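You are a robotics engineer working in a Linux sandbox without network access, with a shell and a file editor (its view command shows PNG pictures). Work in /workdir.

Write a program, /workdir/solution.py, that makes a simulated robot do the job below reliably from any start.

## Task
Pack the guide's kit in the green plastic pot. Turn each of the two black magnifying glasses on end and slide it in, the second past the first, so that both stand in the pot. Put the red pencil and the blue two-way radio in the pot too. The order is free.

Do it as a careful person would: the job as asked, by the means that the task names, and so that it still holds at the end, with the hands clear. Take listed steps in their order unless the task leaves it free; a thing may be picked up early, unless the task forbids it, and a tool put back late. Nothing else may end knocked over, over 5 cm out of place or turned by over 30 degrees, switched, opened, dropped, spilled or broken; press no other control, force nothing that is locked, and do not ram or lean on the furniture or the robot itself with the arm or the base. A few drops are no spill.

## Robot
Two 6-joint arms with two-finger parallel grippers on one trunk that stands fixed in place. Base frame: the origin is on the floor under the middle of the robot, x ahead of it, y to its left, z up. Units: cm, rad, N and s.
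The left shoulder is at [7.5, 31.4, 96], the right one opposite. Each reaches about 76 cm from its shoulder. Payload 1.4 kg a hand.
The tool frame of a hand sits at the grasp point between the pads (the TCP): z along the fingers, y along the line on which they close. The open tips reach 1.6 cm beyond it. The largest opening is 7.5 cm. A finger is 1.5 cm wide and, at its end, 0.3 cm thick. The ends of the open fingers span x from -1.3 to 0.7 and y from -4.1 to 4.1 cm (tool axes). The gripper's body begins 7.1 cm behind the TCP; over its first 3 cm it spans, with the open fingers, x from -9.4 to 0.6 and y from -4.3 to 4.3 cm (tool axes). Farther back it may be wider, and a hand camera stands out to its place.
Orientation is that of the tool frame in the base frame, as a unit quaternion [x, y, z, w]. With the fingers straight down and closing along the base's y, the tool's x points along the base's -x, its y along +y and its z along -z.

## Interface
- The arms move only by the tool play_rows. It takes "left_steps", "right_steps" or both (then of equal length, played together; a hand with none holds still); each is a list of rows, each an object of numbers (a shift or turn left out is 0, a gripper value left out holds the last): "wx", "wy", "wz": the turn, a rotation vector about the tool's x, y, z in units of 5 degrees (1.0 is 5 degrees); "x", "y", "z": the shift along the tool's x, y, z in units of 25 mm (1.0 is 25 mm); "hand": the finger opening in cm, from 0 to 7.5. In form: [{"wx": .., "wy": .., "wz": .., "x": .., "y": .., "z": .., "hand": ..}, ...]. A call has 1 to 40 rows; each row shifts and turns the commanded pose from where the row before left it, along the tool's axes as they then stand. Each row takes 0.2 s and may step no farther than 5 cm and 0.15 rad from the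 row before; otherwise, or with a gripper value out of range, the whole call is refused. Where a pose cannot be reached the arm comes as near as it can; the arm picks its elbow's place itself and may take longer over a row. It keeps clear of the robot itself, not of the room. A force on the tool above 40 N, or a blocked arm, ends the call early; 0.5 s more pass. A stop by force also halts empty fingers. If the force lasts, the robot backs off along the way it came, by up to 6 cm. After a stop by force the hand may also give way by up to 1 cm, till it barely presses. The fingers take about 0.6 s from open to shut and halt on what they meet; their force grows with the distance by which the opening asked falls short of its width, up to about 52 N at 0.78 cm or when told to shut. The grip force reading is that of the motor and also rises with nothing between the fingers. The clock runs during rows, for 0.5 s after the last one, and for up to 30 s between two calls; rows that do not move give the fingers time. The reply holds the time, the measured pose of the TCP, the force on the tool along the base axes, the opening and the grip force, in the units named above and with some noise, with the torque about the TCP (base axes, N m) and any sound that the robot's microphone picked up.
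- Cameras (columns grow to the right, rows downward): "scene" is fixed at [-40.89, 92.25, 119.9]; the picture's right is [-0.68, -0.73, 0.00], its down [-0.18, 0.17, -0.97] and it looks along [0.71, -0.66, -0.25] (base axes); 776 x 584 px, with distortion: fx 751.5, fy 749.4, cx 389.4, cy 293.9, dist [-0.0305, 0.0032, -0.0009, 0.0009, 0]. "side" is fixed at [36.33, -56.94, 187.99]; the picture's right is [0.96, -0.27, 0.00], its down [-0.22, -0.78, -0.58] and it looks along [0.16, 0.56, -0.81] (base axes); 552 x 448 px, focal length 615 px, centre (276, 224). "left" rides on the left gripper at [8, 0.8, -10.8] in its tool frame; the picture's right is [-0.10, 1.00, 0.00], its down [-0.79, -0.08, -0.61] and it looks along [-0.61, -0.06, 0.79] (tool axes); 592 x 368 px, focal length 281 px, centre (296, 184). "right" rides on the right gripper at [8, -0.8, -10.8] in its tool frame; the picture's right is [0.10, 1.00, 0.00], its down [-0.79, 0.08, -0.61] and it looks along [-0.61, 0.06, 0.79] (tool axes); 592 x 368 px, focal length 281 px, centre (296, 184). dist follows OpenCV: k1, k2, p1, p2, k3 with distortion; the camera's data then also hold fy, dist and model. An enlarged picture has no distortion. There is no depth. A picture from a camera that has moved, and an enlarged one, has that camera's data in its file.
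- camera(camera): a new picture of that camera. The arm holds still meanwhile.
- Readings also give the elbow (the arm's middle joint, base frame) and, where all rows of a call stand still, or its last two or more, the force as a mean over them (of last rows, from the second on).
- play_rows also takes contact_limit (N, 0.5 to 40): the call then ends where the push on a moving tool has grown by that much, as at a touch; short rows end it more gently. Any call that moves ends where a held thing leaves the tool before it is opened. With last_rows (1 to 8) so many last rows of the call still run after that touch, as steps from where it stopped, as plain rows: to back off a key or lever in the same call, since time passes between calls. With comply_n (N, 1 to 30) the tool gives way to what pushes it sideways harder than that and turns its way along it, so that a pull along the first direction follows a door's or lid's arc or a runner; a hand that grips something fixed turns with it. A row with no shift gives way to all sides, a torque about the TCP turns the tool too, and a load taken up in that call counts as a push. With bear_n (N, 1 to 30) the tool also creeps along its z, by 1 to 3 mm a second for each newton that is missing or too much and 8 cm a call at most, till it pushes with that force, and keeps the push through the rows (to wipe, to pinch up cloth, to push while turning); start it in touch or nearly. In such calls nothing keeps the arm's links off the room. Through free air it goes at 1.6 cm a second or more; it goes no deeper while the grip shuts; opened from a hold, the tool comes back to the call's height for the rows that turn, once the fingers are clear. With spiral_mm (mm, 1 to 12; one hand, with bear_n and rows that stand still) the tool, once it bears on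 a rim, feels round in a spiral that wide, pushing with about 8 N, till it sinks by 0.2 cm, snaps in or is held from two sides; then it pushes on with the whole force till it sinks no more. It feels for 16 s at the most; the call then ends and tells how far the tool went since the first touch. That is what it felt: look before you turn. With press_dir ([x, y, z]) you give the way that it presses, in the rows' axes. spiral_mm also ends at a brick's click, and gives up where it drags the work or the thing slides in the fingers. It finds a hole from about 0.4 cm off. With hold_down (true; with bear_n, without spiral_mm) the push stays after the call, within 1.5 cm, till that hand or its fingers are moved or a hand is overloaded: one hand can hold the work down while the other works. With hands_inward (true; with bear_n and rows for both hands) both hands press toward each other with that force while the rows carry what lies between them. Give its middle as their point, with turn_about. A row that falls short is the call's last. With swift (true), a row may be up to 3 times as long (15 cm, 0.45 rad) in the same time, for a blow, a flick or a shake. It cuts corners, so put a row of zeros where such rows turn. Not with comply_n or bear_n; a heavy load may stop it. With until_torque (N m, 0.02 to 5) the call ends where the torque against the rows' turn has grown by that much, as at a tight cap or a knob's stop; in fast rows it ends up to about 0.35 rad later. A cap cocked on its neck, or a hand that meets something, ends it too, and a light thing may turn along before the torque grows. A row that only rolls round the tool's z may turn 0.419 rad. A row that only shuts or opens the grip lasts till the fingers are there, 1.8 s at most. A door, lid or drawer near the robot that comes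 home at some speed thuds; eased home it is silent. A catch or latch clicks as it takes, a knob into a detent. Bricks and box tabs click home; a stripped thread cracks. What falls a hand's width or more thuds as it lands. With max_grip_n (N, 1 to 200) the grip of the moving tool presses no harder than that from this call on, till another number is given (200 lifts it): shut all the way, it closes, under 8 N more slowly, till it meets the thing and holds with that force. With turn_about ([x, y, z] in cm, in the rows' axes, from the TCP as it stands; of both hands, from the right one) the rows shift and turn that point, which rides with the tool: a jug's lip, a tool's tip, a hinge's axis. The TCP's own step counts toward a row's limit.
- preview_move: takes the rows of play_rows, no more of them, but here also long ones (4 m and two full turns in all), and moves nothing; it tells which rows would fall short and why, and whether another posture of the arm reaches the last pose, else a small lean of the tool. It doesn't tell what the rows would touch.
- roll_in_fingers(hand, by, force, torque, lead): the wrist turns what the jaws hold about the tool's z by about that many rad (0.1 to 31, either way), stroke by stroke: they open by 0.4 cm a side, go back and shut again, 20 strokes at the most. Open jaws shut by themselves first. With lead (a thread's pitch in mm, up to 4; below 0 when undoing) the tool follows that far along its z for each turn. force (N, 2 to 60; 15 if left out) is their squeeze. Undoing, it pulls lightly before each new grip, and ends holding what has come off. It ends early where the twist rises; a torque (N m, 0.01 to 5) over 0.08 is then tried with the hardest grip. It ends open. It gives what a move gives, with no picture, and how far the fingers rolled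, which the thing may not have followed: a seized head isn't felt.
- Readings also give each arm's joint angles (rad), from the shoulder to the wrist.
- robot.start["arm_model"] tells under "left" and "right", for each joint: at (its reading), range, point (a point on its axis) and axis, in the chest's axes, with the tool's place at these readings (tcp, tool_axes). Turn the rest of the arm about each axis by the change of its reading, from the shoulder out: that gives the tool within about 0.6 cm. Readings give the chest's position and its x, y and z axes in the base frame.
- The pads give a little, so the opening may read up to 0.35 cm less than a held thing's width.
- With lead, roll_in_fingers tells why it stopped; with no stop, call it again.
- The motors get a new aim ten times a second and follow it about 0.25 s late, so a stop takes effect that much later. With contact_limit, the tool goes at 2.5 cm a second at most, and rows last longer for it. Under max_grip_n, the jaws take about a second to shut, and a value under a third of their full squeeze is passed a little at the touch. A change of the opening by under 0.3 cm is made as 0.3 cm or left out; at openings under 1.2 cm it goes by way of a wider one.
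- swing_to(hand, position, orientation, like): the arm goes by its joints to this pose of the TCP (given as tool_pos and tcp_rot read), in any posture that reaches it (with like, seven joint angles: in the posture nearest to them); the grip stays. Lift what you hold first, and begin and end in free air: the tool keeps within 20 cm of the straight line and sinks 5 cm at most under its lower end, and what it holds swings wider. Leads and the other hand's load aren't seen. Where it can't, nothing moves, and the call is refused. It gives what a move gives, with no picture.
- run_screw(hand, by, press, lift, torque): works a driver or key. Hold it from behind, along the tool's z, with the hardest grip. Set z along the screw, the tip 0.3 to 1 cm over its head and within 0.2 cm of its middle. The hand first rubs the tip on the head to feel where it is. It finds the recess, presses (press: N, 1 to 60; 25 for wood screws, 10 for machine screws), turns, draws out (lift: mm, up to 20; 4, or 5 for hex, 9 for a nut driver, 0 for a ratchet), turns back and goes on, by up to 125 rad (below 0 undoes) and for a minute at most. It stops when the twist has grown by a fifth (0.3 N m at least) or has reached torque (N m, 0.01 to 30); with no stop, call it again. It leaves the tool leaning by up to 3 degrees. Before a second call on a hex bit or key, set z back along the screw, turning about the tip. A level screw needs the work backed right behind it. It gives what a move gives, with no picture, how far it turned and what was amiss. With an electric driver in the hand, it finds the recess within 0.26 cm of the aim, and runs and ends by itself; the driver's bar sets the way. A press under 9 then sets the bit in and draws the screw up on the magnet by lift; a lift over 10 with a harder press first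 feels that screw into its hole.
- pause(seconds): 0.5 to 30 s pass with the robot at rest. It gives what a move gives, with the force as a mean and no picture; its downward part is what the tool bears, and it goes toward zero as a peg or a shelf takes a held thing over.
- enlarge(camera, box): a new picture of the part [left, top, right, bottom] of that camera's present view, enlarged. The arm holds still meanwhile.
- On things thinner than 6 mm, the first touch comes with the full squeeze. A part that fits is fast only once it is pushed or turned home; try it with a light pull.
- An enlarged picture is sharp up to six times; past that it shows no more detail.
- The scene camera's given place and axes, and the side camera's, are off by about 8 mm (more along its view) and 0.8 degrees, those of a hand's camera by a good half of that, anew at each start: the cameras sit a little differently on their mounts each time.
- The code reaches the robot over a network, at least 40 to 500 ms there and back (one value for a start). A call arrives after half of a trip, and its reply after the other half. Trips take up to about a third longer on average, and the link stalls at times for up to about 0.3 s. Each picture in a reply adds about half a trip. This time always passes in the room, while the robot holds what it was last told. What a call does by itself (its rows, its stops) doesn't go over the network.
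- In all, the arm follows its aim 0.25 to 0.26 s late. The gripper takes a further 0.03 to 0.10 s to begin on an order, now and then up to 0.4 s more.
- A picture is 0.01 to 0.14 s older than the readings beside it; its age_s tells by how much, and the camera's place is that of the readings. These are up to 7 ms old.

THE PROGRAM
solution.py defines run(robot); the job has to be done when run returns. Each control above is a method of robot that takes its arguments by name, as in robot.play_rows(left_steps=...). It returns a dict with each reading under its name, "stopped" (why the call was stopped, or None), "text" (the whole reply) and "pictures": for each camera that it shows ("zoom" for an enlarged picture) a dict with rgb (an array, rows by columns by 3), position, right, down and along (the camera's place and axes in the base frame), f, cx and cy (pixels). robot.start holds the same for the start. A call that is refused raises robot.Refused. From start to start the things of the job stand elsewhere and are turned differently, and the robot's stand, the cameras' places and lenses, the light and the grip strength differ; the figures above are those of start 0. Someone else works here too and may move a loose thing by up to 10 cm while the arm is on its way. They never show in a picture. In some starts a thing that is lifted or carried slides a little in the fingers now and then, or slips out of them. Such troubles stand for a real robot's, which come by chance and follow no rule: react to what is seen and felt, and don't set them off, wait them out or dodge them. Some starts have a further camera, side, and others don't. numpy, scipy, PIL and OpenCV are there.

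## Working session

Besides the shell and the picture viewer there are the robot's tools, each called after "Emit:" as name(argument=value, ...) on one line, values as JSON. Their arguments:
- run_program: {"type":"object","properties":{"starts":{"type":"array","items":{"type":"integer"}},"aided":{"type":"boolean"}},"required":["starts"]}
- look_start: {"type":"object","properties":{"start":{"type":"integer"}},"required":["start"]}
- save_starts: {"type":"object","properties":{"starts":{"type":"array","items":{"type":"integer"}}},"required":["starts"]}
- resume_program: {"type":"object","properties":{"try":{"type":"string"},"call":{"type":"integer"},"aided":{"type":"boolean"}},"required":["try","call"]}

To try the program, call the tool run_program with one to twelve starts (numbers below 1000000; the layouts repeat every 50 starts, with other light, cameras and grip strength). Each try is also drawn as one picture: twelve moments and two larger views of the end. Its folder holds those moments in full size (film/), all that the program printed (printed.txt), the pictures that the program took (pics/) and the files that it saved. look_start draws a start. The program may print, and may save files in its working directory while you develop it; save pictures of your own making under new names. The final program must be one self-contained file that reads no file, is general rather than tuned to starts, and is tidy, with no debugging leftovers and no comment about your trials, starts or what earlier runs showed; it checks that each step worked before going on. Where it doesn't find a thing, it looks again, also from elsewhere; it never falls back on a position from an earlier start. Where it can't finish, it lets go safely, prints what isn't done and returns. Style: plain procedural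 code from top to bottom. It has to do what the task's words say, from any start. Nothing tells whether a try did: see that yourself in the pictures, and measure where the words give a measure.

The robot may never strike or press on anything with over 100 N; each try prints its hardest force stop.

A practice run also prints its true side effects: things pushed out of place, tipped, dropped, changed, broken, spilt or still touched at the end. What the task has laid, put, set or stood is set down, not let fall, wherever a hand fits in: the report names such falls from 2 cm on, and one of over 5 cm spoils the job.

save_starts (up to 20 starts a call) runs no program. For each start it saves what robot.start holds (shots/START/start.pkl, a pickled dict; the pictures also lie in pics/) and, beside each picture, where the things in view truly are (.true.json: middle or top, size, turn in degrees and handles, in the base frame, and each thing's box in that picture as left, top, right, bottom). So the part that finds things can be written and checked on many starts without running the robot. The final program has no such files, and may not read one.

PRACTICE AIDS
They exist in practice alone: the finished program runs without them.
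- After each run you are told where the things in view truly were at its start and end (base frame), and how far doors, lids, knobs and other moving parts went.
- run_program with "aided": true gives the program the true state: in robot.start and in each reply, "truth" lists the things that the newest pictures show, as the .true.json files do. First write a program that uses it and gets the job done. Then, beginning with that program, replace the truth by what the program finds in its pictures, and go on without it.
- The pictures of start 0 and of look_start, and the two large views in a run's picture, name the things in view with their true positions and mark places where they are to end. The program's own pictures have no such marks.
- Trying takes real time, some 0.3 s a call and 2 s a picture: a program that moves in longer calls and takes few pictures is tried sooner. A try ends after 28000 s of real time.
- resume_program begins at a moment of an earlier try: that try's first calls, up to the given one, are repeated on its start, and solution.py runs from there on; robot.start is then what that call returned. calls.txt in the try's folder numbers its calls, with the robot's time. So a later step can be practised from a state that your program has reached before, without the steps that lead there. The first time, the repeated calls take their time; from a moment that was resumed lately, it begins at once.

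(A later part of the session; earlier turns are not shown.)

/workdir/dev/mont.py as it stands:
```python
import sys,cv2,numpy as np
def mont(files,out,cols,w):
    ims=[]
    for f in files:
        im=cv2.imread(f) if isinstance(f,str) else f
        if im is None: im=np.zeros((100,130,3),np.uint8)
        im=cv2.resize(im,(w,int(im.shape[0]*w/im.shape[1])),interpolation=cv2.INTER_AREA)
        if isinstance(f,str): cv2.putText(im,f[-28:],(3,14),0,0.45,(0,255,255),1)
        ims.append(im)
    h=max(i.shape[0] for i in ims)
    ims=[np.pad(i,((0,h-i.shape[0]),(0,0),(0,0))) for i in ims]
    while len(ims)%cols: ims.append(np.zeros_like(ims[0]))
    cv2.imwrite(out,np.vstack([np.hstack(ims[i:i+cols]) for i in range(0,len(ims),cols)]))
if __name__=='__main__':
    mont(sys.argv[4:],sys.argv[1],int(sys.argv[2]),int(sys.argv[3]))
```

```bash
cd /workdir && cat src/c_world.py src/d_plan.py
```

```text
# ---------------------------------------------------------------- what the robot knows

def read_pose(reply, hand):
    return frame(Rotation.from_quat(reply[hand + '_tcp_rot']).as_matrix(), reply[hand + '_tool_pos'])


def tool_pose(world, hand):
    """Where the tool truly is: its reading, put right by what the pictures showed."""
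    return read_pose(world.now, hand) @ world.error[hand]


def opening(world, hand):
    return world.now[hand + '_grip_width']


def new_world(robot):
    start = robot.start
    world = SimpleNamespace(robot=robot, now=start, shoulder={}, aim={}, error={}, mount={}, fixed={}, room=None,
                            lane=None)
    for hand in HANDS:
        points = np.array(start['arm_model'][hand]['point']) + start['chest position']
        world.shoulder[hand] = np.array([points[0, 0], points[0, 1], points[1, 2]])
        world.aim[hand] = read_pose(start, hand)
        world.error[hand] = np.eye(4)
        world.mount[hand] = inverse(world.aim[hand]) @ picture_pose(start['pictures'][hand])
    for name, picture in start['pictures'].items():
        if name not in HANDS:
            world.fixed[name] = SimpleNamespace(picture=picture, pose=picture_pose(picture), spread=spread_of(0.6, 0.7))
    names = {'pot': 'pot', 'first glass': 'glass', 'second glass': 'glass', 'pencil': 'pencil', 'radio': 'radio'}
    world.things = [SimpleNamespace(name=name, kind=kind, shape=SHAPES[kind], pose=None, state='counter', hand=None,
                                    sightings=[]) for name, kind in names.items()]
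    world.pot = world.things[0]
    return world


def robot_parts(world, hand):
    links = link_frames(world.shoulder[hand], joints_for(world.shoulder[hand], read_pose(world.now, hand)))
    clouds = [place(link, part) for link, parts in zip(links, link_parts()) for part in parts]
    return clouds, [place(tool_pose(world, hand), part) for part in hand_parts(opening(world, hand))]


def view_from(world, name, picture):
    if name in HANDS:
        body = body_at(tool_pose(world, name), spread_of(2.5, 0.6))
        view = make_view(picture, name, body, world.mount[name])
        view.read = read_pose(world.now, name)
    else:
        view = make_view(picture, name, body_at(world.fixed[name].pose, world.fixed[name].spread), np.eye(4))
    for hand in HANDS:
        links, parts = robot_parts(world, hand)
        if hand == name:
            block(view, parts[:-3], 0.25 if world.room else 1.0)
        else:
            block(view, links + parts, 1.2 if name in HANDS else 0.6)
    return view


def take_view(world, name, focus=None):
    """A new picture; a fixed camera's is enlarged to the points in focus. Gives None if these are out of its sight."""
    if name in HANDS or focus is None:
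        return view_from(world, name, world.robot.camera(camera=name)['pictures'][name])
    picture = world.fixed[name].picture
    local = place(inverse(world.fixed[name].pose), focus)
    pixels = local[:, :2] / local[:, 2:] * picture['f'] + [picture['cx'], picture['cy']]
    size = picture['rgb'].shape[1::-1]
    low, high = np.clip(pixels.min(0), 0, size).astype(int), np.clip(pixels.max(0), 0, size).astype(int)
    if (high - low).min() < 40:
        return None
    reply = world.robot.enlarge(camera=name, box=[*low.tolist(), *high.tolist()])
    return view_from(world, name, reply['pictures']['zoom'])


def rest_of(shape, pose):
    flipped = [rest @ turn(Z, np.pi) for rest in shape.rests if len(shape.rests) == 1]
    return max(shape.rests + flipped, key=lambda rest: rest[2, :3] @ pose[2, :3])


def settled(shape, pose, rest=None):
    """The nearest pose in which the thing rests on the counter."""
    rest = rest_of(shape, pose) if rest is None else rest
    axis = 0 if rest[2, 2] > 0.7 else 2
    level = turn(Z, np.arctan2(*pose[1::-1, axis]) - np.arctan2(*rest[1::-1, axis])) @ rest
    middle = shape.balls[:, :3].mean(0, keepdims=True)
    offset = (place(pose, middle) - place(level, middle))[0]
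    return shift([offset[0], offset[1], COUNTER_Z]) @ level


def balls_of(thing, pose=None):
    return np.c_[place(thing.pose if pose is None else pose, thing.shape.balls[:, :3]), thing.shape.balls[:, 3]]


def middle_of(thing, pose=None):
    return balls_of(thing, pose)[:, :3].mean(0)


def expected_share(views, shape, pose):
    return sum(outline(view, shape.parts, pose)[3] for view in views)


def sightings_near(views, shape, pose, doubt):
    """Looks in each picture by itself for a thing near its resting pose, since the cameras' poses are in doubt."""
    found = []
    for view in views:
        if expected_share([view], shape, pose) > 0.1:
            wide = max(doubt, 2.2 * (view.name in HANDS))
            found += fit_near([view], shape, pose, shape.hub, spread_of([0, 0, 4], [wide, wide, 0]), AS_SEEN, 1200)
    return found


def search_counter(thing, views):
    """Finds a thing anywhere on the counter, by choice near where it last was, and gives its sightings."""
    shape, best, best_merit = thing.shape, [], 0.3
    for rests, lead in [(rests, view) for rests in (shape.rests[:1], shape.rests[1:]) if rests for view in views]:
        poses = resting_poses(lead, shape, rests)
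        if not len(poses):
            continue
        score = likeness([lead], shape, poses)
        if thing.pose is not None:
            score -= 0.003 * np.linalg.norm(place(poses, shape.hub[None])[:, 0] - middle_of(thing), axis=1)
        likely = np.argsort(-score)[:3000]
        poses, score = poses[likely], score[likely]
        found = best_fit([lead], shape, poses, score + (likeness(views, shape, poses) - 0.25) * (score > 0.26), AS_SEEN, 3)
        if support(found) < 0.3:
            continue
        pose = settled(shape, found[0].body.pose)
        found += sightings_near([view for view in views if view is not lead], shape, pose, 2.5)
        expected = expected_share(views, shape, pose)
        merit = support(found) - 0.25 * expected
        if merit > best_merit:
            best, best_merit = found, merit
        if best_merit > max(0.25 * expected, 0.55):
            break
    return best


def tied(sightings, body):
    for sighting in sightings:
        sighting.body = body
    return sightings


def cameras_of(views):
    return list({id(view.body): view.body for view in views}.values())


def hide_behind(view, thing, pose):
    """Notes what a thing hides in a picture, so that the same pixels are not taken for another."""
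    clouds = [place(pose, cloud) for _, cloud in thing.shape.parts]
    if thing.kind == 'pot':
        depth = project(view, clouds[1])[1]
        mouth = paint(view, [place(pose, disc(POT_RADIUS - 0.5, POT_HEIGHT, corners=24))]) > 0
        limit = np.where(mouth, depth.max() + 12, depth.min())
        view.blocked = np.where(paint(view, clouds) > 0, np.minimum(view.blocked, limit), view.blocked)
    else:
        block(view, clouds, 0.15, 3.0 if thing.kind == 'glass' else 0.0)


def find_in_place(thing, views, bodies, sightings):
    """Gives the sightings of a thing that is still where it was, or nearly."""
    body = body_at(settled(thing.shape, thing.pose), UNMOVED)
    found = tied(sightings_near(views, thing.shape, body.pose, 0.5), body)
    before = [other.pose for other in bodies]
    adjust(bodies + [body], sightings + found, (20, 5, 2, 1, 0.4, 0.2, 0.1))
    found = [sighting for sighting in found if sighting.error < 2.5]
    strained = np.linalg.norm(difference(body.pose @ shift(thing.shape.hub), body.expected @ shift(thing.shape.hub))[3:])
    if strained > 1.2 or support(found) < 0.3 * expected_share(views, thing.shape, body.pose):
        for other, pose in zip(bodies, before):
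            other.pose = pose
        return []
    return found


def find_anywhere(thing, views, bodies, sightings):
    """Gives the sightings of a thing wherever on the counter it is."""
    shape, found = thing.shape, search_counter(thing, views)
    if not found:
        return []
    body = body_at(settled(shape, found[0].body.pose), RESTING)
    adjust(bodies + [body], sightings + tied(found, body), (20, 5, 2, 1, 0.4, 0.2))
    hub = shift(place(body.pose, shape.hub[None])[0])
    poses = hub @ turn(Z, np.arange(1 if thing.kind == 'pot' else 120) * 3 * DEG) @ inverse(hub) @ body.pose
    again = best_fit(views, shape, poses, likeness(views, shape, poses) + 0.2, RESTING, 2)
    if support(again) > 0.9 * support(found):
        found, body.pose = again, again[0].body.pose
        body.expected = settled(shape, body.pose)
    return tied(found, body)


def find_in_hand(world, thing, views):
    """Gives the sightings of a held thing, by its own hand's camera and by the others."""
    own = next(view for view in views if view.name == thing.hand)
    shape, pivot, expected = thing.shape, inverse(thing.in_hand)[:3, 3], own.body.pose @ thing.in_hand
    strew = spread_of([6, 6, 1 if thing.kind == 'pencil' else 6], 0.7)
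    found = fit_near([view for view in views if view is not own], shape, expected, pivot, strew, spread_of(4, 1), 6000)
    body = body_at(expected, LOOSE)
    body.holder, body.in_hand = own.body, thing.in_hand
    if found:
        body.pose = found[0].body.pose
    found += fit_near([own], shape, expected, pivot, strew / 2, spread_of(3, 0.8), 1500)
    return tied(found, body)


def find_in_pot(world, thing, views):
    """Gives the sightings of a thing that has been put in the pot and may have toppled there."""
    shape = thing.shape
    poses = np.concatenate([scatter(thing.pose[None], shape.hub, spread_of([13, 13, 8], 1.2) * size, count)
                            for size, count in ((0.25, 3000), (1, 25000))])
    lowest = (place(poses, shape.balls[:, :3])[..., 2] - shape.balls[:, 3]).min(1)
    poses = shift(np.outer(COUNTER_Z + POT_FLOOR - lowest, Z)) @ poses
    poses = poses[overlap(world.pot, shape, poses) < 0.7]
    away = np.linalg.norm(place(poses, shape.anchors) - place(thing.pose, shape.anchors), axis=2).mean(1)
    score = likeness(views, shape, poses) + 0.1 - 0.01 * away
    return best_fit(views, shape, poses, score, spread_of(5, [0.6, 0.6, 0.3]), 3)


def overlap(pot, shape, poses):
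    """How far the thing reaches through the pot's wall at each pose."""
    centres = place(poses, shape.balls[:, :3]) - pot.pose[:3, 3]
    out = np.linalg.norm(centres[..., :2], axis=-1) + shape.balls[:, 3] - inner_radius(centres[..., 2])
    return np.where(centres[..., 2] < POT_HEIGHT, out, -np.inf).max(-1)


def inner_radius(height):
    return 4.6 + 0.122 * height


def locate(world, views, sought):
    """Finds the things and fits them and the cameras to all pictures at once.

    Each is looked for where it last was. Those that are sought and aren't there are looked for all over the counter.
    """
    sightings, bodies = [], cameras_of(views)

    def note(thing, found):
        thing.sightings = found
        if found:
            bodies.append(found[0].body)
            sightings.extend(found)
            adjust(bodies, sightings, (5, 1, 0.4, 0.2, 0.1) if thing.state == 'held' else (0.4, 0.2, 0.1))
            move_to(world, thing, found[0].body.pose)
            for view in views:
                hide_behind(view, thing, thing.pose)

    lying_about = [thing for thing in world.things if thing.state == 'counter']
    for thing in lying_about:
        note(thing, [] if thing.pose is None else find_in_place(thing, views, bodies, sightings))
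        if thing is world.pot and not thing.sightings:
            note(thing, find_anywhere(thing, views, bodies, sightings))
    for state, find in (('held', find_in_hand), ('packed', find_in_pot)):
        for thing in world.things:
            if thing.state == state:
                note(thing, find(world, thing, views))
    for thing in lying_about[1:]:
        if thing in sought and not thing.sightings:
            note(thing, find_anywhere(thing, views, bodies, sightings))
    adjust(bodies, [s for s in sightings if s.error < 2.5], (0.1, 0.05))
    for view in views:
        if view.name in HANDS:
            world.error[view.name] = inverse(view.read) @ view.body.pose
    for thing in world.things:
        thing.sightings = [s for s in thing.sightings if s.error < 2.5]
        if thing.sightings:
            thing.pose = thing.sightings[0].body.pose
            if thing.state == 'held':
                thing.in_hand = inverse(tool_pose(world, thing.hand)) @ thing.pose
    #D dev_look(world, views)


def move_to(world, thing, pose):
    """Notes a thing's new pose; what is packed goes with the pot."""
    for other in world.things:
        if thing is world.pot and other.state == 'packed':
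            other.pose = shift((pose[:3, 3] - thing.pose[:3, 3]) * [1, 1, 0]) @ other.pose
    thing.pose = pose


def look(world, at_pot=False):
    """Takes pictures with all cameras, the fixed ones enlarged to the counter or to the pot."""
    #D dev_state(world, ('look', at_pot))
    if at_pot:
        focus = box([-12, 12], [-12, 12], [-1, 33]) + world.pot.pose[:3, 3]
    else:
        focus = box([world.room.front - 2, world.room.wall], [-42, 55], [COUNTER_Z, COUNTER_Z + 22])
    views = [take_view(world, name, focus) for name in (*world.fixed, *HANDS)]
    locate(world, [view for view in views if view is not None], [] if at_pot else world.things)


def calibrate_mount(world, hand, pictures):
    """Finds where the hand's camera sits on its mount, from the outline of the open fingers in its pictures."""
    views = [make_view(picture, hand, body_at(np.eye(4), FINE), world.mount[hand]) for picture in pictures]
    parts = [('grey', part) for part in finger_parts(opening(world, hand))[:-2]]
    for view in views:
        view.blocked[int(0.75 * view.size[1]):] = 0
    along = world.mount[hand][:3, 2]
    fits = [trace(views, parts, shift(depth * along), spread_of(0.1, 1.0), (1.4, 0.8, 0.4, 0.2)) for depth in (-1, 0, 1)]
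    best = max(fits, key=support)
    if best:
        world.mount[hand] = inverse(best[0].body.pose) @ world.mount[hand]


def map_room(world, views):
    """Maps the bare counter, the wall behind it, and what else stands there, from the hands' pictures."""
    xs, ys = np.arange(20.0, 100), np.arange(-65.0, 85)
    cells = box(xs, ys, [COUNTER_Z]).reshape(len(xs), len(ys), 3)
    seen, wood = np.zeros((2,) + cells.shape[:2])
    for view in views:
        block(view, [place(t.pose, cloud) for t in world.things if t.pose is not None for _, cloud in t.shape.parts], 0.8)
        pixels, depth = project(view, cells)
        shown = visible(view, pixels, depth) & (lookup(view.blocked, pixels) == np.inf)
        seen += shown
        wood += shown & (lookup(view.maps['wood'], pixels) > 0.5)
    bare, other = (seen > 0) & (wood >= 0.4 * seen), (seen > 0) & (wood < 0.4 * seen)
    work = (bare.sum(0) > 12) & (np.abs(ys) < 45)
    back = np.flatnonzero(bare[:, work].sum(1) > 0.4 * np.maximum((seen > 0)[:, work].sum(1), 10))[-1]
    front = max(back - int(COUNTER_DEPTH) + 1, 0)
    end = np.flatnonzero(bare[front:back].sum(0) > 12)[0]
    counter = np.zeros_like(bare)
    counter[front + 1:back + 1, end + 1:] = True
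    other[back + 1:] = True
    other[:front + 2] = other[:, :end + 4] = False
    tall = cv2.morphologyEx(other.astype(np.uint8), cv2.MORPH_OPEN, np.ones((13, 13), np.uint8)) > 0
    low = cv2.morphologyEx((other & ~tall).astype(np.uint8), cv2.MORPH_OPEN, np.ones((3, 3), np.uint8)) > 0
    tall[back:] = low[back - 2:] = False
    shell = tall & (cv2.erode(tall.astype(np.uint8), np.ones((3, 3), np.uint8)) == 0)
    points = [cells[shell] + z * Z for z in np.arange(0, 48, 1.5)] + [cells[low] + z * Z for z in (1, 2.5, 4)]
    free = (counter & ~tall & ~low).astype(np.uint8)
    world.room = SimpleNamespace(wall=xs[back] + 0.5, front=xs[front], points=np.vstack(points), corner=cells[0, 0, :2],
                                 inset=cv2.distanceTransform(free, cv2.DIST_L2, 3))


def inset(world, points):
    """How far within the free part of the counter these points lie, seen from above."""
    return lookup(world.room.inset, (points[..., :2] - world.room.corner)[..., ::-1])


# ---------------------------------------------------------------- clearance and paths

def pointing(bearing, dip):
    """A tool orientation: the fingers point along the bearing, dip below the level, and close on a level line."""
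    return turn(Z, bearing) @ turn(Y, np.pi / 2 + np.asarray(dip))


def hand_balls(gap):
    balls = [beads([-2, 0, -12.1], [6.5, 0, -12.1], 0.8, 5), [[8.8, 0, -12.1, 1.9]],
             beads([-4.3, 0, -10], [-4.3, 0, -18], 3.1, 4)]
    balls += [beads([-1.0, y, -7.4], [-7.2, y, -7.4], 1.9, 3) for y in (-2.7, 0, 2.7)]
    for z, back, inner, outer in FINGER_CUTS:
        radius = max((outer - inner) / 2, 0.2)
        for y in (gap + inner + outer) / 2 * np.array([-1, 1]):
            balls.append(beads([0.7 - radius, y, z], [back + radius, y, z], radius, int((0.7 - back) / 1.6) + 2))
    return np.vstack(balls)


def arm_balls(shoulder, tools, gap):
    """The centres of the balls that make up an arm and its hand at these tool poses, and their radii."""
    _, fore, link, _ = link_frames(shoulder, joints_for(shoulder, tools))
    groups = [(tools, hand_balls(gap)), (fore, beads(0 * Z, FOREARM * Z, 4.0, 6)),
              (link, np.array([[0, 0, 2.5, 3.6], [-3.5, 0, 7.4, 3.3], [-6.3, 0, 7.4, 3.3]]))]
    return (np.concatenate([place(pose, balls[:, :3]) for pose, balls in groups], -2),
            np.concatenate([balls[:, 3] for _, balls in groups]))


def obstacles(world, without=None):
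    """What has to be kept clear of: balls, with a search tree over their centres."""
    groups = [np.c_[world.room.points, np.full(len(world.room.points), 1.0)]]
    groups += [balls_of(t) for t in world.things if t.pose is not None and t is not without and t.state != 'held']
    return [ball_tree(np.vstack(groups))]


def ball_tree(balls):
    return cKDTree(balls[:, :3]), np.r_[balls[:, 3], 0]


def arm_obstacle(world, hand, tools):
    centres, radii = arm_balls(world.shoulder[hand], np.asarray(tools), opening(world, hand))
    return [ball_tree(np.c_[centres.reshape(-1, 3), np.tile(np.maximum(radii, 1.5) + 1.5, len(tools))])]


def gaps(world, around, centres, radii):
    """For each ball, the room between it and the obstacles, the wall and the robot's own stand."""
    room = np.minimum(world.room.wall - 0.7 - centres[..., 0], np.maximum(centres[..., 0] - 14, centres[..., 2] - 93))
    for tree, sizes in around:
        distance, nearest = tree.query(centres, distance_upper_bound=10)
        room = np.minimum(room, distance - sizes[nearest])
    return room - radii


def clearance(world, around, hand, tools, gap):
    """The least room round the arm at each tool pose, allowing for the doubt in the tool's orientation."""
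    centres, radii = arm_balls(world.shoulder[hand], tools, gap)
    lever = np.linalg.norm(centres - tools[..., None, :3, 3], axis=-1)
    above = np.where(lever > 5.5, centres[..., 2] - radii - COUNTER_Z, np.inf)
    return (np.minimum(gaps(world, around, centres, radii), above) - 0.04 * np.minimum(lever, 20)).min(-1)


def load_clearance(world, around, shape, poses):
    centres = place(poses, shape.balls[:, :3])
    above = centres[..., 2] - shape.balls[:, 3] - COUNTER_Z
    return np.minimum(gaps(world, around, centres, shape.balls[:, 3]), above).min(-1)


def risk(world, around, hand, tools, gap):
    """For each sequence of tool poses, a cost that grows as the joints' ends or obstacles come near."""
    slack = joint_room(joints_for(world.shoulder[hand], tools)).min(-1)
    room = np.full(slack.shape, -1.0)
    usable = slack > 0.08
    if usable.any():
        room[usable] = clearance(world, around, hand, tools[usable], gap).min(-1)
    return np.where(room > 0.05, 0.1 / np.clip(slack, 0.05, 0.35) + 0.5 / np.clip(room, 0.1, 2.0), np.inf)


def other_hand(hand):
    return HANDS[hand == 'left']


def held_by(world, hand):
    return next((t for t in world.things if t.state == 'held' and t.hand == hand), None)


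def plan_path(world, hand, goal, around):
    """A clear path of tool poses to the goal, as low and direct as may be, with the load kept over the counter."""
    shoulder, load, gap = world.shoulder[hand], held_by(world, hand), opening(world, hand)
    start = tool_pose(world, hand)
    ends = np.array([start, goal])
    first, last = joints_for(shoulder, ends)
    share = np.linspace(0, 1, 33)[:, None]
    timings = np.array([share, ramp(share, 0, 0.65), ramp(share, 0.35, 1)])
    turns = link_frames(shoulder, first + (last - first) * timings)[3]
    turns[:, 0], turns[:, -1] = start, goal
    up, back, side, timing = combinations([0, 3, 6, 10, 15, 21], [0, 4, 9, 16], [0, -8, 8], [0, 1, 2])
    out = unit((start[:3, 3] + goal[:3, 3] - 2 * shoulder) * [1, 1, 0])
    detour = up[:, None] * Z - back[:, None] * out + side[:, None] * np.cross(Z, out)
    line = start[:3, 3] + (goal[:3, 3] - start[:3, 3]) * ramp(share, 0.08, 0.92)
    paths = frame(turns[timing, :, :3, :3], line + detour[:, None] * ramp(np.abs(share - 0.5), 0.5, 0.25))
    joints = joints_for(shoulder, paths @ inverse(world.error[hand]))
    cost = up + 0.7 * back + 0.6 * np.abs(side) + (timing > 0)
    if load is not None:
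        middles = place(paths @ load.in_hand, load.shape.balls[:, :3].mean(0, keepdims=True))[:, :, 0]
        cost = cost + 3 * np.maximum(world.room.front + 7 - middles[..., 0].min(1), 0)
    smooth = np.abs(np.diff(joints, axis=1)).max((1, 2)) < 0.45
    usable = smooth & (joint_room(joints).min(1) > min(0.8 * joint_room(joints[0, [0, -1]]).min() - 0.005, 0.08))
    best, best_lack = None, np.inf
    for path in paths[usable][np.argsort(cost[usable])]:
        room = clearance(world, around, hand, path, gap)
        if load is not None:
            room = np.minimum(room, load_clearance(world, around, load.shape, path @ load.in_hand) - 1.0)
        wanted = np.minimum(np.minimum(room[0] + 10 * share[:, 0], room[-1] + 10 * share[::-1, 0]) - 0.3, 3.0)
        lack = (wanted - room).max()
        if lack <= 0:
            return path
        if lack < best_lack and (room > np.minimum(wanted, 0.3) - 0.3).all():
            best, best_lack = path, lack
    return best
```

```bash
cd /workdir && cat src/d_plan2.py src/e_move.py
```

```text
# ---------------------------------------------------------------- choosing grips and places

APPROACH_GAP = 3.2
HOVER = 4.5
TRANSFER_COST = 2.0


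def grips_for(thing):
    """Tool poses in the thing's frame that take it by its rod as it rests, and a cost for each."""
    shape, rest = thing.shape, thing.rest
    if rest[2, 2] > 0.7:
        hold, bearing, dip, flip = combinations(range(len(shape.holds)), np.arange(0, 360, 15) * DEG,
                                                np.arange(0, 91, 10) * DEG, [0, 1])
        cost = 0.3 * flip + 0.4 * np.abs(dip - 35 * DEG)
    else:
        hold, tilt, dip, flip = combinations(range(len(shape.holds)), np.arange(-24, 25, 6) * DEG,
                                             np.arange(-42, 43, 6) * DEG, [0, 1])
        bearing = np.arctan2(-rest[2, 1], -rest[2, 0]) + tilt
        cost = 7 * tilt ** 2 + 0.3 * dip ** 2
    grips = shift(shape.holds[hold]) @ pointing(bearing, dip) @ turn(Z, flip * np.pi)
    tools = rest @ grips
    tips = np.vstack(finger_parts(2 * shape.rod + 0.3))
    spare = place(tools, tips)[..., 2].min(1) / np.maximum(-tools[:, 2, 2], 1e-3)
    return grips @ shift(np.minimum(spare, -0.2)[:, None] * Z), cost + 0.15 * hold


def ends_of(thing):
    """The frames that the thing may be given: the pencil may go in with either end first."""
    if thing.kind == 'pencil':
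        return [thing.pose, thing.pose @ shift(2 * thing.shape.hub) @ turn(Y, np.pi)]
    return [thing.pose]


def berths_for(world, thing):
    """Ways into the pot: the thing's poses, from the pot's foot, above the rim, in it, on the floor and leaning.

    The pot is filled along a lane that runs away from an arm. The glasses stand across the lane and lean to its far
    end, the radio stands at its near end, and the pencil goes beside the radio.
    """
    if world.lane is None:
        ways = world.pot.pose[:3, 3] - np.array([world.shoulder[hand] for hand in HANDS])
        offset, lanes = combinations(np.arange(-20, 21, 10) * DEG, np.arctan2(ways[:, 1], ways[:, 0]))
        lanes, cost = lanes + offset, 2 * offset ** 2
    else:
        offset = np.arange(-10, 11, 10) * DEG
        lanes, cost = world.lane + offset, 12 * offset ** 2
    spins, sides, lean = np.array([-90, 90]) * DEG, [0.0], 0.0
    if thing.kind == 'glass':
        entry, foot, lean = (0.0, 1.0, 10 * DEG) if world.lane is None else (-1.2, -0.1, 10 * DEG)
    elif thing.kind == 'radio':
        entry, foot = -2.2, -2.1
    else:
        entry, foot, sides, spins = -1.6, -1.6, [-4.0, 4.0], np.arange(0, 360, 15) * DEG
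    lane, side, spin_ = combinations(range(len(lanes)), sides, spins)
    floor = 1.6 if thing.kind == 'pencil' else POT_FLOOR
    steps = [(entry, POT_HEIGHT + 3.5, 0), (entry, POT_HEIGHT - 4, 0), (foot, floor, 0), (foot, floor, lean)]
    berths = [turn(Z, lanes[lane]) @ shift(np.outer(side, Y) + [along, 0, height]) @ turn(Y, angle) @ turn(Z, spin_)
              for along, height, angle in steps]
    return np.stack(berths, 1), cost[lane], lanes[lane]


def reach_costs(world, around, poses, grips):
    """For each hand, pose of the thing and grip: the risk of coming down on it so."""
    tools = poses[:, None] @ grips
    tools = np.stack([tools, shift(HOVER * Z) @ tools], 2)
    return np.array([risk(world, around, hand, tools, APPROACH_GAP) for hand in HANDS])


def free_spots(world, around, thing):
    """Poses in which the thing could be put down, well within the counter and away from all else."""
    shape = thing.shape
    x, y, yaw = combinations(np.arange(world.room.front + 7, world.room.wall - 6, 5), np.arange(-32, 40, 6),
                             np.arange(0, 360, 30) * DEG)
    middle = place(thing.rest, shape.balls[:, :3]).mean(0) * [1, 1, 0]
    poses = shift(np.c_[x, y, np.full(len(x), COUNTER_Z)]) @ turn(Z, yaw) @ shift(-middle) @ thing.rest
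    centres = place(poses, shape.balls[:, :3])
    room = np.minimum(gaps(world, around, centres, shape.balls[:, 3]).min(1), inset(world, centres).min(1) - 1)
    cost = 2.5 / np.clip(room, 1, 6) + 0.01 * np.linalg.norm(centres.mean(1) - middle_of(thing), axis=1)
    best = np.argsort(cost)[:min((room > 1.8).sum(), 400)]
    return poses[best], cost[best]


def onward_plan(world, thing, grips, grip_cost, first):
    """The best way on, given for each hand and grip the cost of holding the thing so.

    It leads straight into the pot, or to a spot on the counter from which one or two more grips get it there.
    """
    around = obstacles(world, thing)
    berths, berth_cost, lanes = berths_for(world, thing)
    entry = np.full((2, len(grips), len(berths)), np.inf)
    usable = (berths[None, :, 0] @ grips[:, None])[..., 2, 0] < 0.2
    tools = (shift(world.pot.pose[:3, 3]) @ berths[None, :, [0, 2, 3]] @ grips[:, None, None])[usable]
    for i, hand in enumerate(HANDS):
        entry[i][usable] = risk(world, around, hand, tools, 2 * thing.shape.rod + 1.2)
    entry += berth_cost
    total = first[..., None] + entry
    h, g, b = np.unravel_index(total.argmin(), total.shape)
    plan = SimpleNamespace(cost=total[h, g, b], hand=HANDS[h], grip=grips[g], berth=berths[b], lane=lanes[b], spot=None)
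    if plan.cost < first.min() + entry.min() + TRANSFER_COST:
        return plan
    entry = entry.min(2) + grip_cost
    ranked = [np.argsort(c)[:min(np.isfinite(c).sum(), 14)] for c in (*first, *entry, grip_cost)]
    useful = np.unique(np.concatenate(ranked))
    spots, spot_cost = free_spots(world, around, thing)
    if not len(spots):
        return plan
    reach = reach_costs(world, around, spots, grips[useful])
    worth = spot_cost + TRANSFER_COST + (reach + entry[:, None, useful]).min((0, 2))
    again = (reach + worth[:, None]).min(1) + grip_cost[useful]
    worth = np.minimum(worth, spot_cost + TRANSFER_COST + (reach + again[:, None]).min((0, 2)))
    total = first[:, None, useful] + reach + worth[:, None]
    h, p, g = np.unravel_index(total.argmin(), total.shape)
    if total[h, p, g] < plan.cost:
        plan = SimpleNamespace(cost=total[h, p, g], hand=HANDS[h], grip=grips[useful[g]], berth=None, spot=spots[p])
    return plan


def plan_fetch(world, thing):
    """The best hand and grip for a thing on the counter. The thing is given the frame that the plan is for."""
    plans = []
    for pose in ends_of(thing):
        thing.rest = rest_of(thing.shape, pose)
        grips, grip_cost = grips_for(thing)
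        first = reach_costs(world, obstacles(world, thing), settled(thing.shape, pose)[None], grips)[:, 0] + grip_cost
        plans.append((onward_plan(world, thing, grips, grip_cost, first), pose))
    plan, thing.pose = min(plans, key=lambda p: p[0].cost)
    thing.rest = rest_of(thing.shape, thing.pose)
    return plan


def plan_delivery(world, thing):
    grips, grip_cost = grips_for(thing)
    grips, grip_cost = np.concatenate([grips, [inverse(thing.in_hand)]]), np.r_[grip_cost, 5]
    first = np.full((2, len(grips)), np.inf)
    first[HANDS.index(thing.hand), -1] = 0
    return onward_plan(world, thing, grips, grip_cost, first)

# ---------------------------------------------------------------- moving

SMALL_STEP = spread_of(8, 2)
PRESSED = 1.5  # how far the command lies beyond the tool when it bears lightly


class Setback(Exception):
    """A step did not go as meant; the robot looks again and tries anew."""


def rows_through(start, poses, stride):
    rows = []
    for pose in poses:
        change = difference(pose, start)
        count = int(max(np.linalg.norm(change[3:]) / stride, np.linalg.norm(change[:3]) / (0.045 * stride))) + 1
        for _ in range(count):
            local = change.reshape(2, 3) @ start[:3, :3] / count / [[5 * DEG], [2.5]]
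            rows.append(dict(zip(('wx', 'wy', 'wz', 'x', 'y', 'z'), local.ravel().tolist())))
            start = nudge(start, change / count)
    return rows


def play(world, hand, rows, **options):
    world.now = world.robot.play_rows(**{hand + '_steps': rows}, **options)
    trouble = world.now['stopped'] or next((line for line in world.now['text'].split('\n') if 'out of reach' in line), None)
    if trouble:
        world.aim[hand] = read_pose(world.now, hand)
        raise Setback(trouble)


def command(world, hand, aims, stride=2.5):
    rows = rows_through(world.aim[hand], aims, stride)
    world.aim[hand] = aims[-1]
    for first in range(0, len(rows), 40):
        play(world, hand, rows[first:first + 40])


def follow(world, hand, path, stride=2.5):
    """Moves the true tool through free air along the path.

    Rows go on from the commanded pose, which isn't read back. In free air it can't lie far from the tool's reading.
    """
    command(world, hand, np.asarray(path) @ inverse(world.error[hand]), stride)
    read = read_pose(world.now, hand)[:3, 3]
    world.aim[hand] = frame(world.aim[hand][:3, :3], read + np.clip(world.aim[hand][:3, 3] - read, -0.7, 0.7))


def settle(world, hand, goal, tolerance=0.25):
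    """Works off what the soft joints fall short of the goal."""
    for _ in range(4):
        short = difference(goal, tool_pose(world, hand))
        if np.linalg.norm(short[3:]) < tolerance and np.linalg.norm(short[:3]) < tolerance * 4 * DEG:
            return
        command(world, hand, [nudge(world.aim[hand], 0.8 * np.clip(short, -SMALL_STEP, SMALL_STEP))])


def surroundings(world, hand):
    other = other_hand(hand)
    return obstacles(world) + arm_obstacle(world, other, [tool_pose(world, other)])


def travel(world, hand, goal):
    """Takes the tool to the goal by a clear path. What is known of its error holds only in part in the new posture."""
    path = plan_path(world, hand, goal, surroundings(world, hand))
    if path is None:
        raise Setback(f'no clear way for the {hand} hand')
    change = difference(goal, path[0])
    far = np.linalg.norm(change[3:]) + 20 * np.linalg.norm(change[:3]) + np.ptp(path[:, 2, 3])
    if far > 15:
        world.error[hand] = nudge(np.eye(4), difference(world.error[hand], np.eye(4)) * np.repeat([0.7, 0.4], 3))
    follow(world, hand, path[2::2] if far > 30 else path[4::4], 2.5 if held_by(world, hand) else 3.0)


def step(world, hand, goal, stride=1.5):
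    """A short straight move that keeps the allowance already made for the soft joints."""
    command(world, hand, [nudge(world.aim[hand], difference(goal, tool_pose(world, hand)))], stride)


def rise(world, hand, height):
    follow(world, hand, [shift(height * Z) @ tool_pose(world, hand)], 1.5)


def touch_down(world, hand, depth):
    """Lets the tool sink by about depth at the most, till it bears lightly on something."""
    down = -read_pose(world.now, hand)[2, :3]
    play(world, hand, [{'z': 0.0}] * int(depth / 0.32 + 3), bear_n=3, press_dir=down.tolist())
    world.aim[hand] = frame(world.aim[hand][:3, :3], read_pose(world.now, hand)[:3, 3] - PRESSED * Z)


def set_grip(world, hand, gap):
    if abs(opening(world, hand) - gap) > 0.3:
        play(world, hand, [{'hand': float(gap)}])
```

```bash
cd /workdir && cat src/f_act.py; cat dev/wrap.py dev/build.py dev/lib.py dev/pr.sh
```

```text
# ---------------------------------------------------------------- looking about

def overlook(hand, y=38):
    """A tool pose out of the way, from which the hand's camera sees the counter."""
    return shift([27, y if hand == 'left' else -y, 107]) @ pointing(0, 75 * DEG)


def survey(world):
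    """Looks at the counter from several places, to fit the cameras and to map the room."""
    shots = [(world.now, hand, world.robot.start['pictures'][hand]) for hand in HANDS]
    for hand, y in [('left', 38), ('right', 38), ('left', 6), ('left', 38), ('right', 6), ('right', 38)]:
        raised = tool_pose(world, hand)
        raised[2, 3] = max(raised[2, 3], 102)
        follow(world, hand, [raised, overlook(hand, y)], 3.0)
        if len(shots) < 4 or y < 38:
            shots.append((world.now, hand, world.robot.camera(camera=hand)['pictures'][hand]))
    for hand in HANDS:
        calibrate_mount(world, hand, [picture for _, name, picture in shots if name == hand])
    views = [take_view(world, name) for name in world.fixed]
    for world.now, name, picture in shots + [(world.now, None, None)]:
        if name:
            views.append(view_from(world, name, picture))
    locate(world, views, world.things)
    map_room(world, [view for view in views if view.name in HANDS])
    for view in views:
        if view.name in world.fixed and sum(s.view is view for t in world.things for s in t.sightings) > 2:
            world.fixed[view.name].pose, world.fixed[view.name].spread = view.body.pose, spread_of(0.15, 0.2)
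    world.error = {hand: np.eye(4) for hand in HANDS}


def park(world, hand):
    if np.linalg.norm(difference(tool_pose(world, hand), overlook(hand))[3:]) > 3:
        travel(world, hand, overlook(hand))
    set_grip(world, hand, 7.5)


def watch(world, hand, target, busy):
    """Takes a free hand to where its camera sees the target well, clear of the other arm at the tool poses busy."""
    bearing, distance, rising, swing = combinations(np.arange(-100, 101, 10) * DEG, [32, 38, 45],
                                                    np.array([25, 35, 45, 55]) * DEG, np.array([-15, 0, 15]) * DEG)
    eyes = target - distance[:, None] * pointing(bearing, rising)[:, :3, 2]
    tools = shift(eyes) @ pointing(bearing + swing, rising + 27 * DEG) @ shift(-world.mount[hand][:3, 3])
    arm = arm_obstacle(world, other_hand(hand), busy)
    cost = risk(world, obstacles(world) + arm, hand, tools[:, None], 7.5) * 3
    lines = eyes[:, None] + (target - eyes)[:, None] * np.linspace(0.1, 0.6, 8)[:, None]
    cost += np.maximum(5 - gaps(world, obstacles(world) + arm, lines, 0.0).min(1), 0) * 0.3
    apart = np.abs(np.sin(bearing - np.arctan2(busy[-1][1, 2], busy[-1][0, 2])))
    cost += 1.5 * (1 - apart) + 0.03 * distance + 1.5 * np.abs(rising - 38 * DEG) + np.abs(swing)
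    for goal in tools[np.argsort(cost)[:min(np.isfinite(cost).sum(), 8)]]:
        if plan_path(world, hand, goal, surroundings(world, hand)) is not None:
            return travel(world, hand, goal)


# ---------------------------------------------------------------- taking and putting

def holds(world, thing):
    return 0.7 * thing.shape.rod < opening(world, thing.hand) < 2 * thing.shape.rod + 0.5


def check_hold(world, thing):
    if not holds(world, thing):
        raise Setback(f'the {thing.name} is not in the fingers')


def fetch(world, thing, plan):
    """Takes a thing from the counter and lifts it a little."""
    hand, seen = plan.hand, thing.pose
    park(world, other_hand(hand))
    set_grip(world, hand, APPROACH_GAP)
    travel(world, hand, shift(HOVER * Z) @ settled(thing.shape, seen) @ plan.grip)
    for _ in range(3):
        look(world)
        if not thing.sightings:
            raise Setback(f'the {thing.name} is not where it was')
        if thing.kind == 'pencil':
            thing.pose = max(ends_of(thing), key=lambda pose: pose[:3, 2] @ seen[:3, 2])
        goal = settled(thing.shape, thing.pose, thing.rest) @ plan.grip
        if np.linalg.norm(difference(goal, seen @ plan.grip) * [8, 8, 8, 1, 1, 1]) > 3:
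            raise Setback(f'the {thing.name} has been moved')
        off = difference(shift(HOVER * Z) @ goal, tool_pose(world, hand))
        #D print('  hover off', off[:3] / DEG, off[3:])
        settle(world, hand, shift(HOVER * Z) @ goal)
        if np.linalg.norm(off * [15, 15, 15, 1, 1, 1]) < 1.2:
            break
    standing = thing.rest[2, 2] > 0.7
    step(world, hand, shift((0 if standing else 1.2) * Z) @ goal)
    settle(world, hand, shift((0 if standing else 1.2) * Z) @ goal)
    if not standing:
        touch_down(world, hand, 2.0)
        set_grip(world, hand, 2 * thing.shape.rod + 0.8)
        touch_down(world, hand, 0.5)
    #D off = difference(goal, tool_pose(world, hand)); print('  grasp off', off[:3] / DEG, off[3:])
    set_grip(world, hand, 0)
    thing.state, thing.hand, thing.in_hand = 'held', hand, inverse(plan.grip)
    #D print('  width', opening(world, hand), world.now[hand + '_finger_force'])
    check_hold(world, thing)
    rise(world, hand, 3.5)
    check_hold(world, thing)


def let_go(world, thing, state):
    hand = thing.hand
    thing.pose = tool_pose(world, hand) @ thing.in_hand
    thing.state, thing.hand = state, None
    play(world, hand, [{'hand': 2 * thing.shape.rod + gap} for gap in (0.4, 1.2)])


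def put_down(world, thing, spot):
    hand = thing.hand
    goal = spot @ inverse(thing.in_hand)
    travel(world, hand, shift(HOVER * Z) @ goal)
    check_hold(world, thing)
    look(world)
    goal = spot @ inverse(thing.in_hand)
    step(world, hand, shift(1.2 * Z) @ goal)
    settle(world, hand, shift(1.2 * Z) @ goal)
    touch_down(world, hand, 2.5)
    let_go(world, thing, 'counter')
    set_grip(world, hand, APPROACH_GAP)
    thing.pose = settled(thing.shape, thing.pose)
    rise(world, hand, HOVER + 1)
    look(world)


def line_up(world, thing, stage):
    """Brings the held thing to a pose given from the pot's foot, going by the pictures."""
    hand, pot = thing.hand, world.pot.pose[:3, 3]
    for _ in range(4):
        look(world, at_pot=True)
        check_hold(world, thing)
        if not world.pot.sightings or np.linalg.norm(world.pot.pose[:3, 3] - pot) > 2.5:
            raise Setback('the pot is not where it was')
        goal = shift(world.pot.pose[:3, 3]) @ stage
        off = difference(goal, thing.pose)
        #D print('  line up', off[:3] / DEG, off[3:])
        if np.linalg.norm(off * [10, 10, 4, 1, 1, 0.15]) < 0.55:
            return
        settle(world, hand, goal @ inverse(thing.in_hand), 0.2)


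def insert(world, thing, plan):
    hand = thing.hand
    above, within, down, leaning = plan.berth

    def tool_at(stage):
        return shift(world.pot.pose[:3, 3]) @ stage @ inverse(thing.in_hand)

    path = plan_path(world, hand, tool_at(above), obstacles(world))
    if path is None:
        raise Setback(f'no clear way to the pot with the {thing.name}')
    watch(world, other_hand(hand), world.pot.pose[:3, 3] + 14 * Z, [*path[::4], tool_at(down)])
    travel(world, hand, tool_at(above))
    line_up(world, thing, above)
    step(world, hand, tool_at(within))
    line_up(world, thing, within)
    step(world, hand, tool_at(shift(1.5 * Z) @ down))
    settle(world, hand, tool_at(shift(1.0 * Z) @ down))
    #D off = difference(tool_at(shift(1.0 * Z) @ down), tool_pose(world, hand)); print('  low off', off[:3] / DEG, off[3:])
    step(world, hand, tool_at(shift(0.3 * Z) @ leaning), 1.0)
    #D off = difference(tool_at(leaning), tool_pose(world, hand)); print('  down off', off[:3] / DEG, off[3:])
    #D look(world, at_pot=True); off = difference(shift(world.pot.pose[:3, 3]) @ leaning, thing.pose); print('  seen off', off[:3] / DEG, off[3:])
    let_go(world, thing, 'packed')
    if world.lane is None:
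        world.lane = plan.lane
    tool = tool_pose(world, hand)
    follow(world, hand, [shift(1.0 * Z) @ tool @ shift(-3 * Z), shift(6 * Z) @ tool @ shift(-8 * Z)], 1.5)
    look(world, at_pot=True)


def recover(world):
    """Backs off after a setback and finds out how things lie."""
    for hand in HANDS:
        thing = held_by(world, hand)
        if thing is not None and not holds(world, thing):
            thing.pose = settled(thing.shape, tool_pose(world, hand) @ thing.in_hand, thing.rest)
            thing.state, thing.hand = 'counter', None
            set_grip(world, hand, APPROACH_GAP)
        if tool_pose(world, hand)[2, 3] < COUNTER_Z + 5:
            rise(world, hand, HOVER)
    look(world)


def advance(world, thing):
    """One step toward the pot: takes the thing up, or puts it down again or in."""
    #D dev_state(world, ('advance', thing.name))
    plan = plan_fetch(world, thing) if thing.state == 'counter' else plan_delivery(world, thing)
    #D dev_plan(thing, plan)
    if not np.isfinite(plan.cost):
        raise Setback(f'the {thing.name} cannot be reached')
    if thing.state == 'counter':
        fetch(world, thing, plan)
    elif plan.berth is None:
        put_down(world, thing, plan.spot)
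    else:
        insert(world, thing, plan)


def pack(world, thing):
    setbacks = 0
    while thing.state != 'packed' and setbacks < 5:
        try:
            advance(world, thing)
        except Setback as setback:
            print('Setback:', setback)
            setbacks += 1
            recover(world)


def run(robot):
    world = new_world(robot)
    survey(world)
    _, first, second, pencil, radio = world.things
    for thing in sorted([first, second], key=lambda t: plan_fetch(world, t).cost) + [radio, pencil]:
        pack(world, thing)
    for hand in HANDS:
        park(world, hand)


# ---- dev wrapper
import pickle as _pk, time as _tm, traceback as _tb
_run = run
_print = print; _LOG = []
def print(*a):
    _LOG.append(' '.join(str(x) for x in a))
    if not _LOG[-1].startswith(('[', ' ')): _print(f'[{len(DBG.log)}]', _LOG[-1][:200])
    elif type(DBG.r).__name__ == 'Replay': _print(_LOG[-1])
_KIND={'coloured pencil':'pencil','magnifying glass':'glass','plastic plant pot':'pot','two-way radio':'radio'}
_CENTRE={'pencil':[0,0,6.275],'glass':[0,0,9.15],'pot':[0,0,6],'radio':[0,0,9.25]}
def dev_plan(thing, p):
    if not np.isfinite(p.cost): print(f'[{len(DBG.log)}] PLAN', thing.name, thing.state, 'NONE'); return
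    print(f'[{len(DBG.log)}] PLAN', thing.name, thing.state, p.hand, 'transfer %s' % p.spot[:2, 3].round() if p.berth is None else 'insert lane %.0f' % (p.lane / DEG), 'cost %.1f dip %.0f s %.1f' % (p.cost, np.degrees(np.arcsin(-p.grip[2, 2])), p.grip[2, 3]))
def dev_look(world, views):
    tr = []
    for n, k, o in DBG.log[-len(views):]:
        if not isinstance(o, str) and o.get('truth'):
            t = o['truth']; tr += t.get('things', []) if isinstance(t, dict) else t
    out = f'[{len(DBG.log)}] look'; e0 = np.zeros(3)
    for t in world.things:
        if t.pose is None: out += f' {t.kind}:NONE'; continue
        if not t.sightings and t.state == 'counter': continue
        out += f" {t.kind[:3]}/{t.state[0]}:" + ''.join(s.view.name[:2] + str(min(int(s.quality * 10), 9)) for s in t.sightings)
        c = place(t.pose, np.array([_CENTRE[t.kind]]))[0]
        es = [c - np.array(x['centre']) for x in tr if _KIND.get(x.get('name')) == t.kind]
        if es:
            e = min(es, key=np.linalg.norm)
            if t.kind == 'pot': e0 = e; out += str([(x['centre'][:2], x['yaw']) for x in tr if _KIND.get(x.get('name')) == 'pot'][0]).replace(' ', '')
            else: e = e - e0
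            if t.state != 'counter' or np.abs(e).max() > 0.8: out += '(%.1f %.1f %.1f)' % tuple(e)
    out += ' err ' + ' '.join(str((difference(tool_pose(world, h), read_pose(world.now, h))[:3] / DEG).round().astype(int)) for h in HANDS)
    print(out)
    DBG.looks.append((len(DBG.log), [(v.name, v.body.pose @ v.mount, v.focal, v.centre) for v in views], [(t.kind, t.state, t.pose) for t in world.things]))
def dev_state(world, tag):
    import copy
    w = copy.copy(world); w.robot = None; w.now = {k: v for k, v in world.now.items() if k not in ('pictures', 'truth', 'arm_model')}
    w.fixed = {n: SimpleNamespace(**{**vars(f), 'picture': {**f.picture, 'rgb': np.zeros(f.picture['rgb'].shape[:2] + (0,))}}) for n, f in world.fixed.items()}
    w.things = [SimpleNamespace(**{**vars(t), 'shape': None, 'sightings': []}) for t in world.things]; w.pot = w.things[0]
    if w.room is not None: DBG.room = w.room
    w.room = None
    DBG.states.append((len(DBG.log), tag, _pk.dumps(w)))
class _Rec:
    def __init__(s, r): s.r = r; s.Refused = r.Refused; s.start = r.start; s.log = [('start', {}, s._strip(r.start))]; s.looks = []; s.states = []; s.room = None
    def _strip(s, o): return {**o, 'pictures': {c: {k: v for k, v in p.items() if k != 'rgb'} for c, p in o['pictures'].items()}}
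    def __getattr__(s, n):
        def f(**k):
            t0 = _tm.time()
            try: o = getattr(s.r, n)(**k)
            except s.Refused as e:
                s.log.append((n, k, str(e))); raise
            s.log.append((n, k, {**s._strip(o), 'real': _tm.time() - t0})); return o
        return f
def run(robot):
    global DBG
    np.set_printoptions(precision=1, suppress=True, linewidth=170)
    r = DBG = _Rec(robot); t = _tm.time(); c = _tm.process_time()
    try: _run(r)
    except Exception: _LOG.append(_tb.format_exc()); _print('CRASH', _tb.format_exc()[-500:])
    finally:
        if type(robot).__name__ != 'Replay':
            _pk.dump(r.log, open('calls.pkl', 'wb')); _pk.dump(r.looks, open('looks.pkl', 'wb')); _pk.dump((r.states, r.room), open('states.pkl', 'wb')); open('log.txt', 'w').write('\n'.join(_LOG) + '\n')
        _print('real', round(_tm.time() - t), 'cpu', round(_tm.process_time() - c))
import sys,glob,re
s=''.join(open(f).read() for f in sorted(glob.glob('/workdir/src/*.py')))
if len(sys.argv)>1:
    s=re.sub(r'(?m)^(\s*)#D ',r'\1',s)
    for f in sys.argv[2:]: s+='\n'+open(f).read()
    s+=open('/workdir/dev/wrap.py').read()
else:
    s=re.sub(r'(?m)^\s*#D .*\n','',s).rstrip()+'\n'
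compile(s,'solution.py','exec')
open('/workdir/solution.py','w').write(s); print(len(s.splitlines()),'lines')
import sys,pickle,json,glob,time
exec(''.join(open(f).read() for f in sorted(glob.glob('/workdir/src/*.py'))),globals())
sys.path.insert(0,'/workdir/dev')
from mont import mont
np.set_printoptions(precision=2,suppress=True,linewidth=170)
KIND={'coloured pencil':'pencil','magnifying glass':'glass','plastic plant pot':'pot','two-way radio':'radio'}
CENTRE={'pencil':[0,0,6.275],'glass':[0,0,9.15],'pot':[0,0,6],'radio':[0,0,9.25]}
def truth_of(s):
    th={}
    for f in glob.glob(f'/workdir/shots/{s}/pics/*.true.json'):
        for t in json.load(open(f))['things']: th[(t['name'],tuple(t['centre']))]=t
    return list(th.values())
def draw(view,items):
    im=view.rgb[:,:,::-1].copy()
    b=view.blocked; view.blocked=np.full_like(b,np.inf)
    for kind,pose in items:
        if pose is None: continue
        for q in project(view,place(pose,outline(view,SHAPES[kind].parts,pose)[0]))[0]: cv2.circle(im,tuple(np.round(q).astype(int)),0,(0,255,255),1)
    view.blocked=b
    return im
class Done(Exception): pass
def load_run(d):
    log=pickle.load(open(d+'/calls.pkl','rb'))
    files={}
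    for f in sorted(glob.glob(d+'/pics/*.png'),key=lambda f:int(f.split('/')[-1].split('_')[0])):
        files.setdefault(f.split('/')[-1][:-4].split('_')[1],[]).append(f)
    where={}
    for i,(n,k,o) in enumerate(log):
        if not isinstance(o,str):
            for c in o['pictures']: where[i,c]=files[c].pop(0)
    def get(i):
        o=log[i][2]
        if isinstance(o,str): return o
        o=dict(o); o['pictures']={c:{**p,'rgb':cv2.imread(where[i,c])[:,:,::-1].copy()} for c,p in o['pictures'].items()}
        return o
    get.where=where
    return log,get
class Replay:
    class Refused(Exception): pass
    def __init__(s,d,upto=10**9): s.log,s.get=load_run(d); s.start=s.get(0); s.i=0; s.upto=upto
    def __getattr__(s,n):
        def f(**k):
            s.i+=1
            if s.i>=len(s.log) or s.i>s.upto: raise Done('end')
            if s.log[s.i][0]!=n: raise Done(f'diverged at {s.i}: {n} vs {s.log[s.i][0]}')
            o=s.get(s.i)
            if isinstance(o,str): raise s.Refused(o)
            return o
        return f

def world_at(d,n,kind='look'):
    """the saved world just before the look that ends at call n (or the advance that begins at n), with a replay robot"""
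    states,room=pickle.load(open(d+'/states.pkl','rb'))
    i,tag,b=[x for x in states if x[1][0]==kind and x[0]<=n-(kind=='look')][-1]
    w=pickle.loads(b); w.room=room
    for t in w.things: t.shape=SHAPES[t.kind]
    w.robot=Replay(d); w.robot.i=i-1
    return w,tag
#!/bin/bash
# pr.sh run from to : compact printed log
f=/workdir/runs/$1/log.txt; [ -f $f ] || f=/workdir/runs/$1/printed.txt
grep -vE "^(left|right|chest)[_ ]" $f | awk -v a=$2 -v b=$3 '{ if (match($0,/^\[[0-9]+\]/)) n=substr($0,2,RLENGTH-2)+0; if (n>=a && n<=b) print }' | cut -c1-${4:-210}
```

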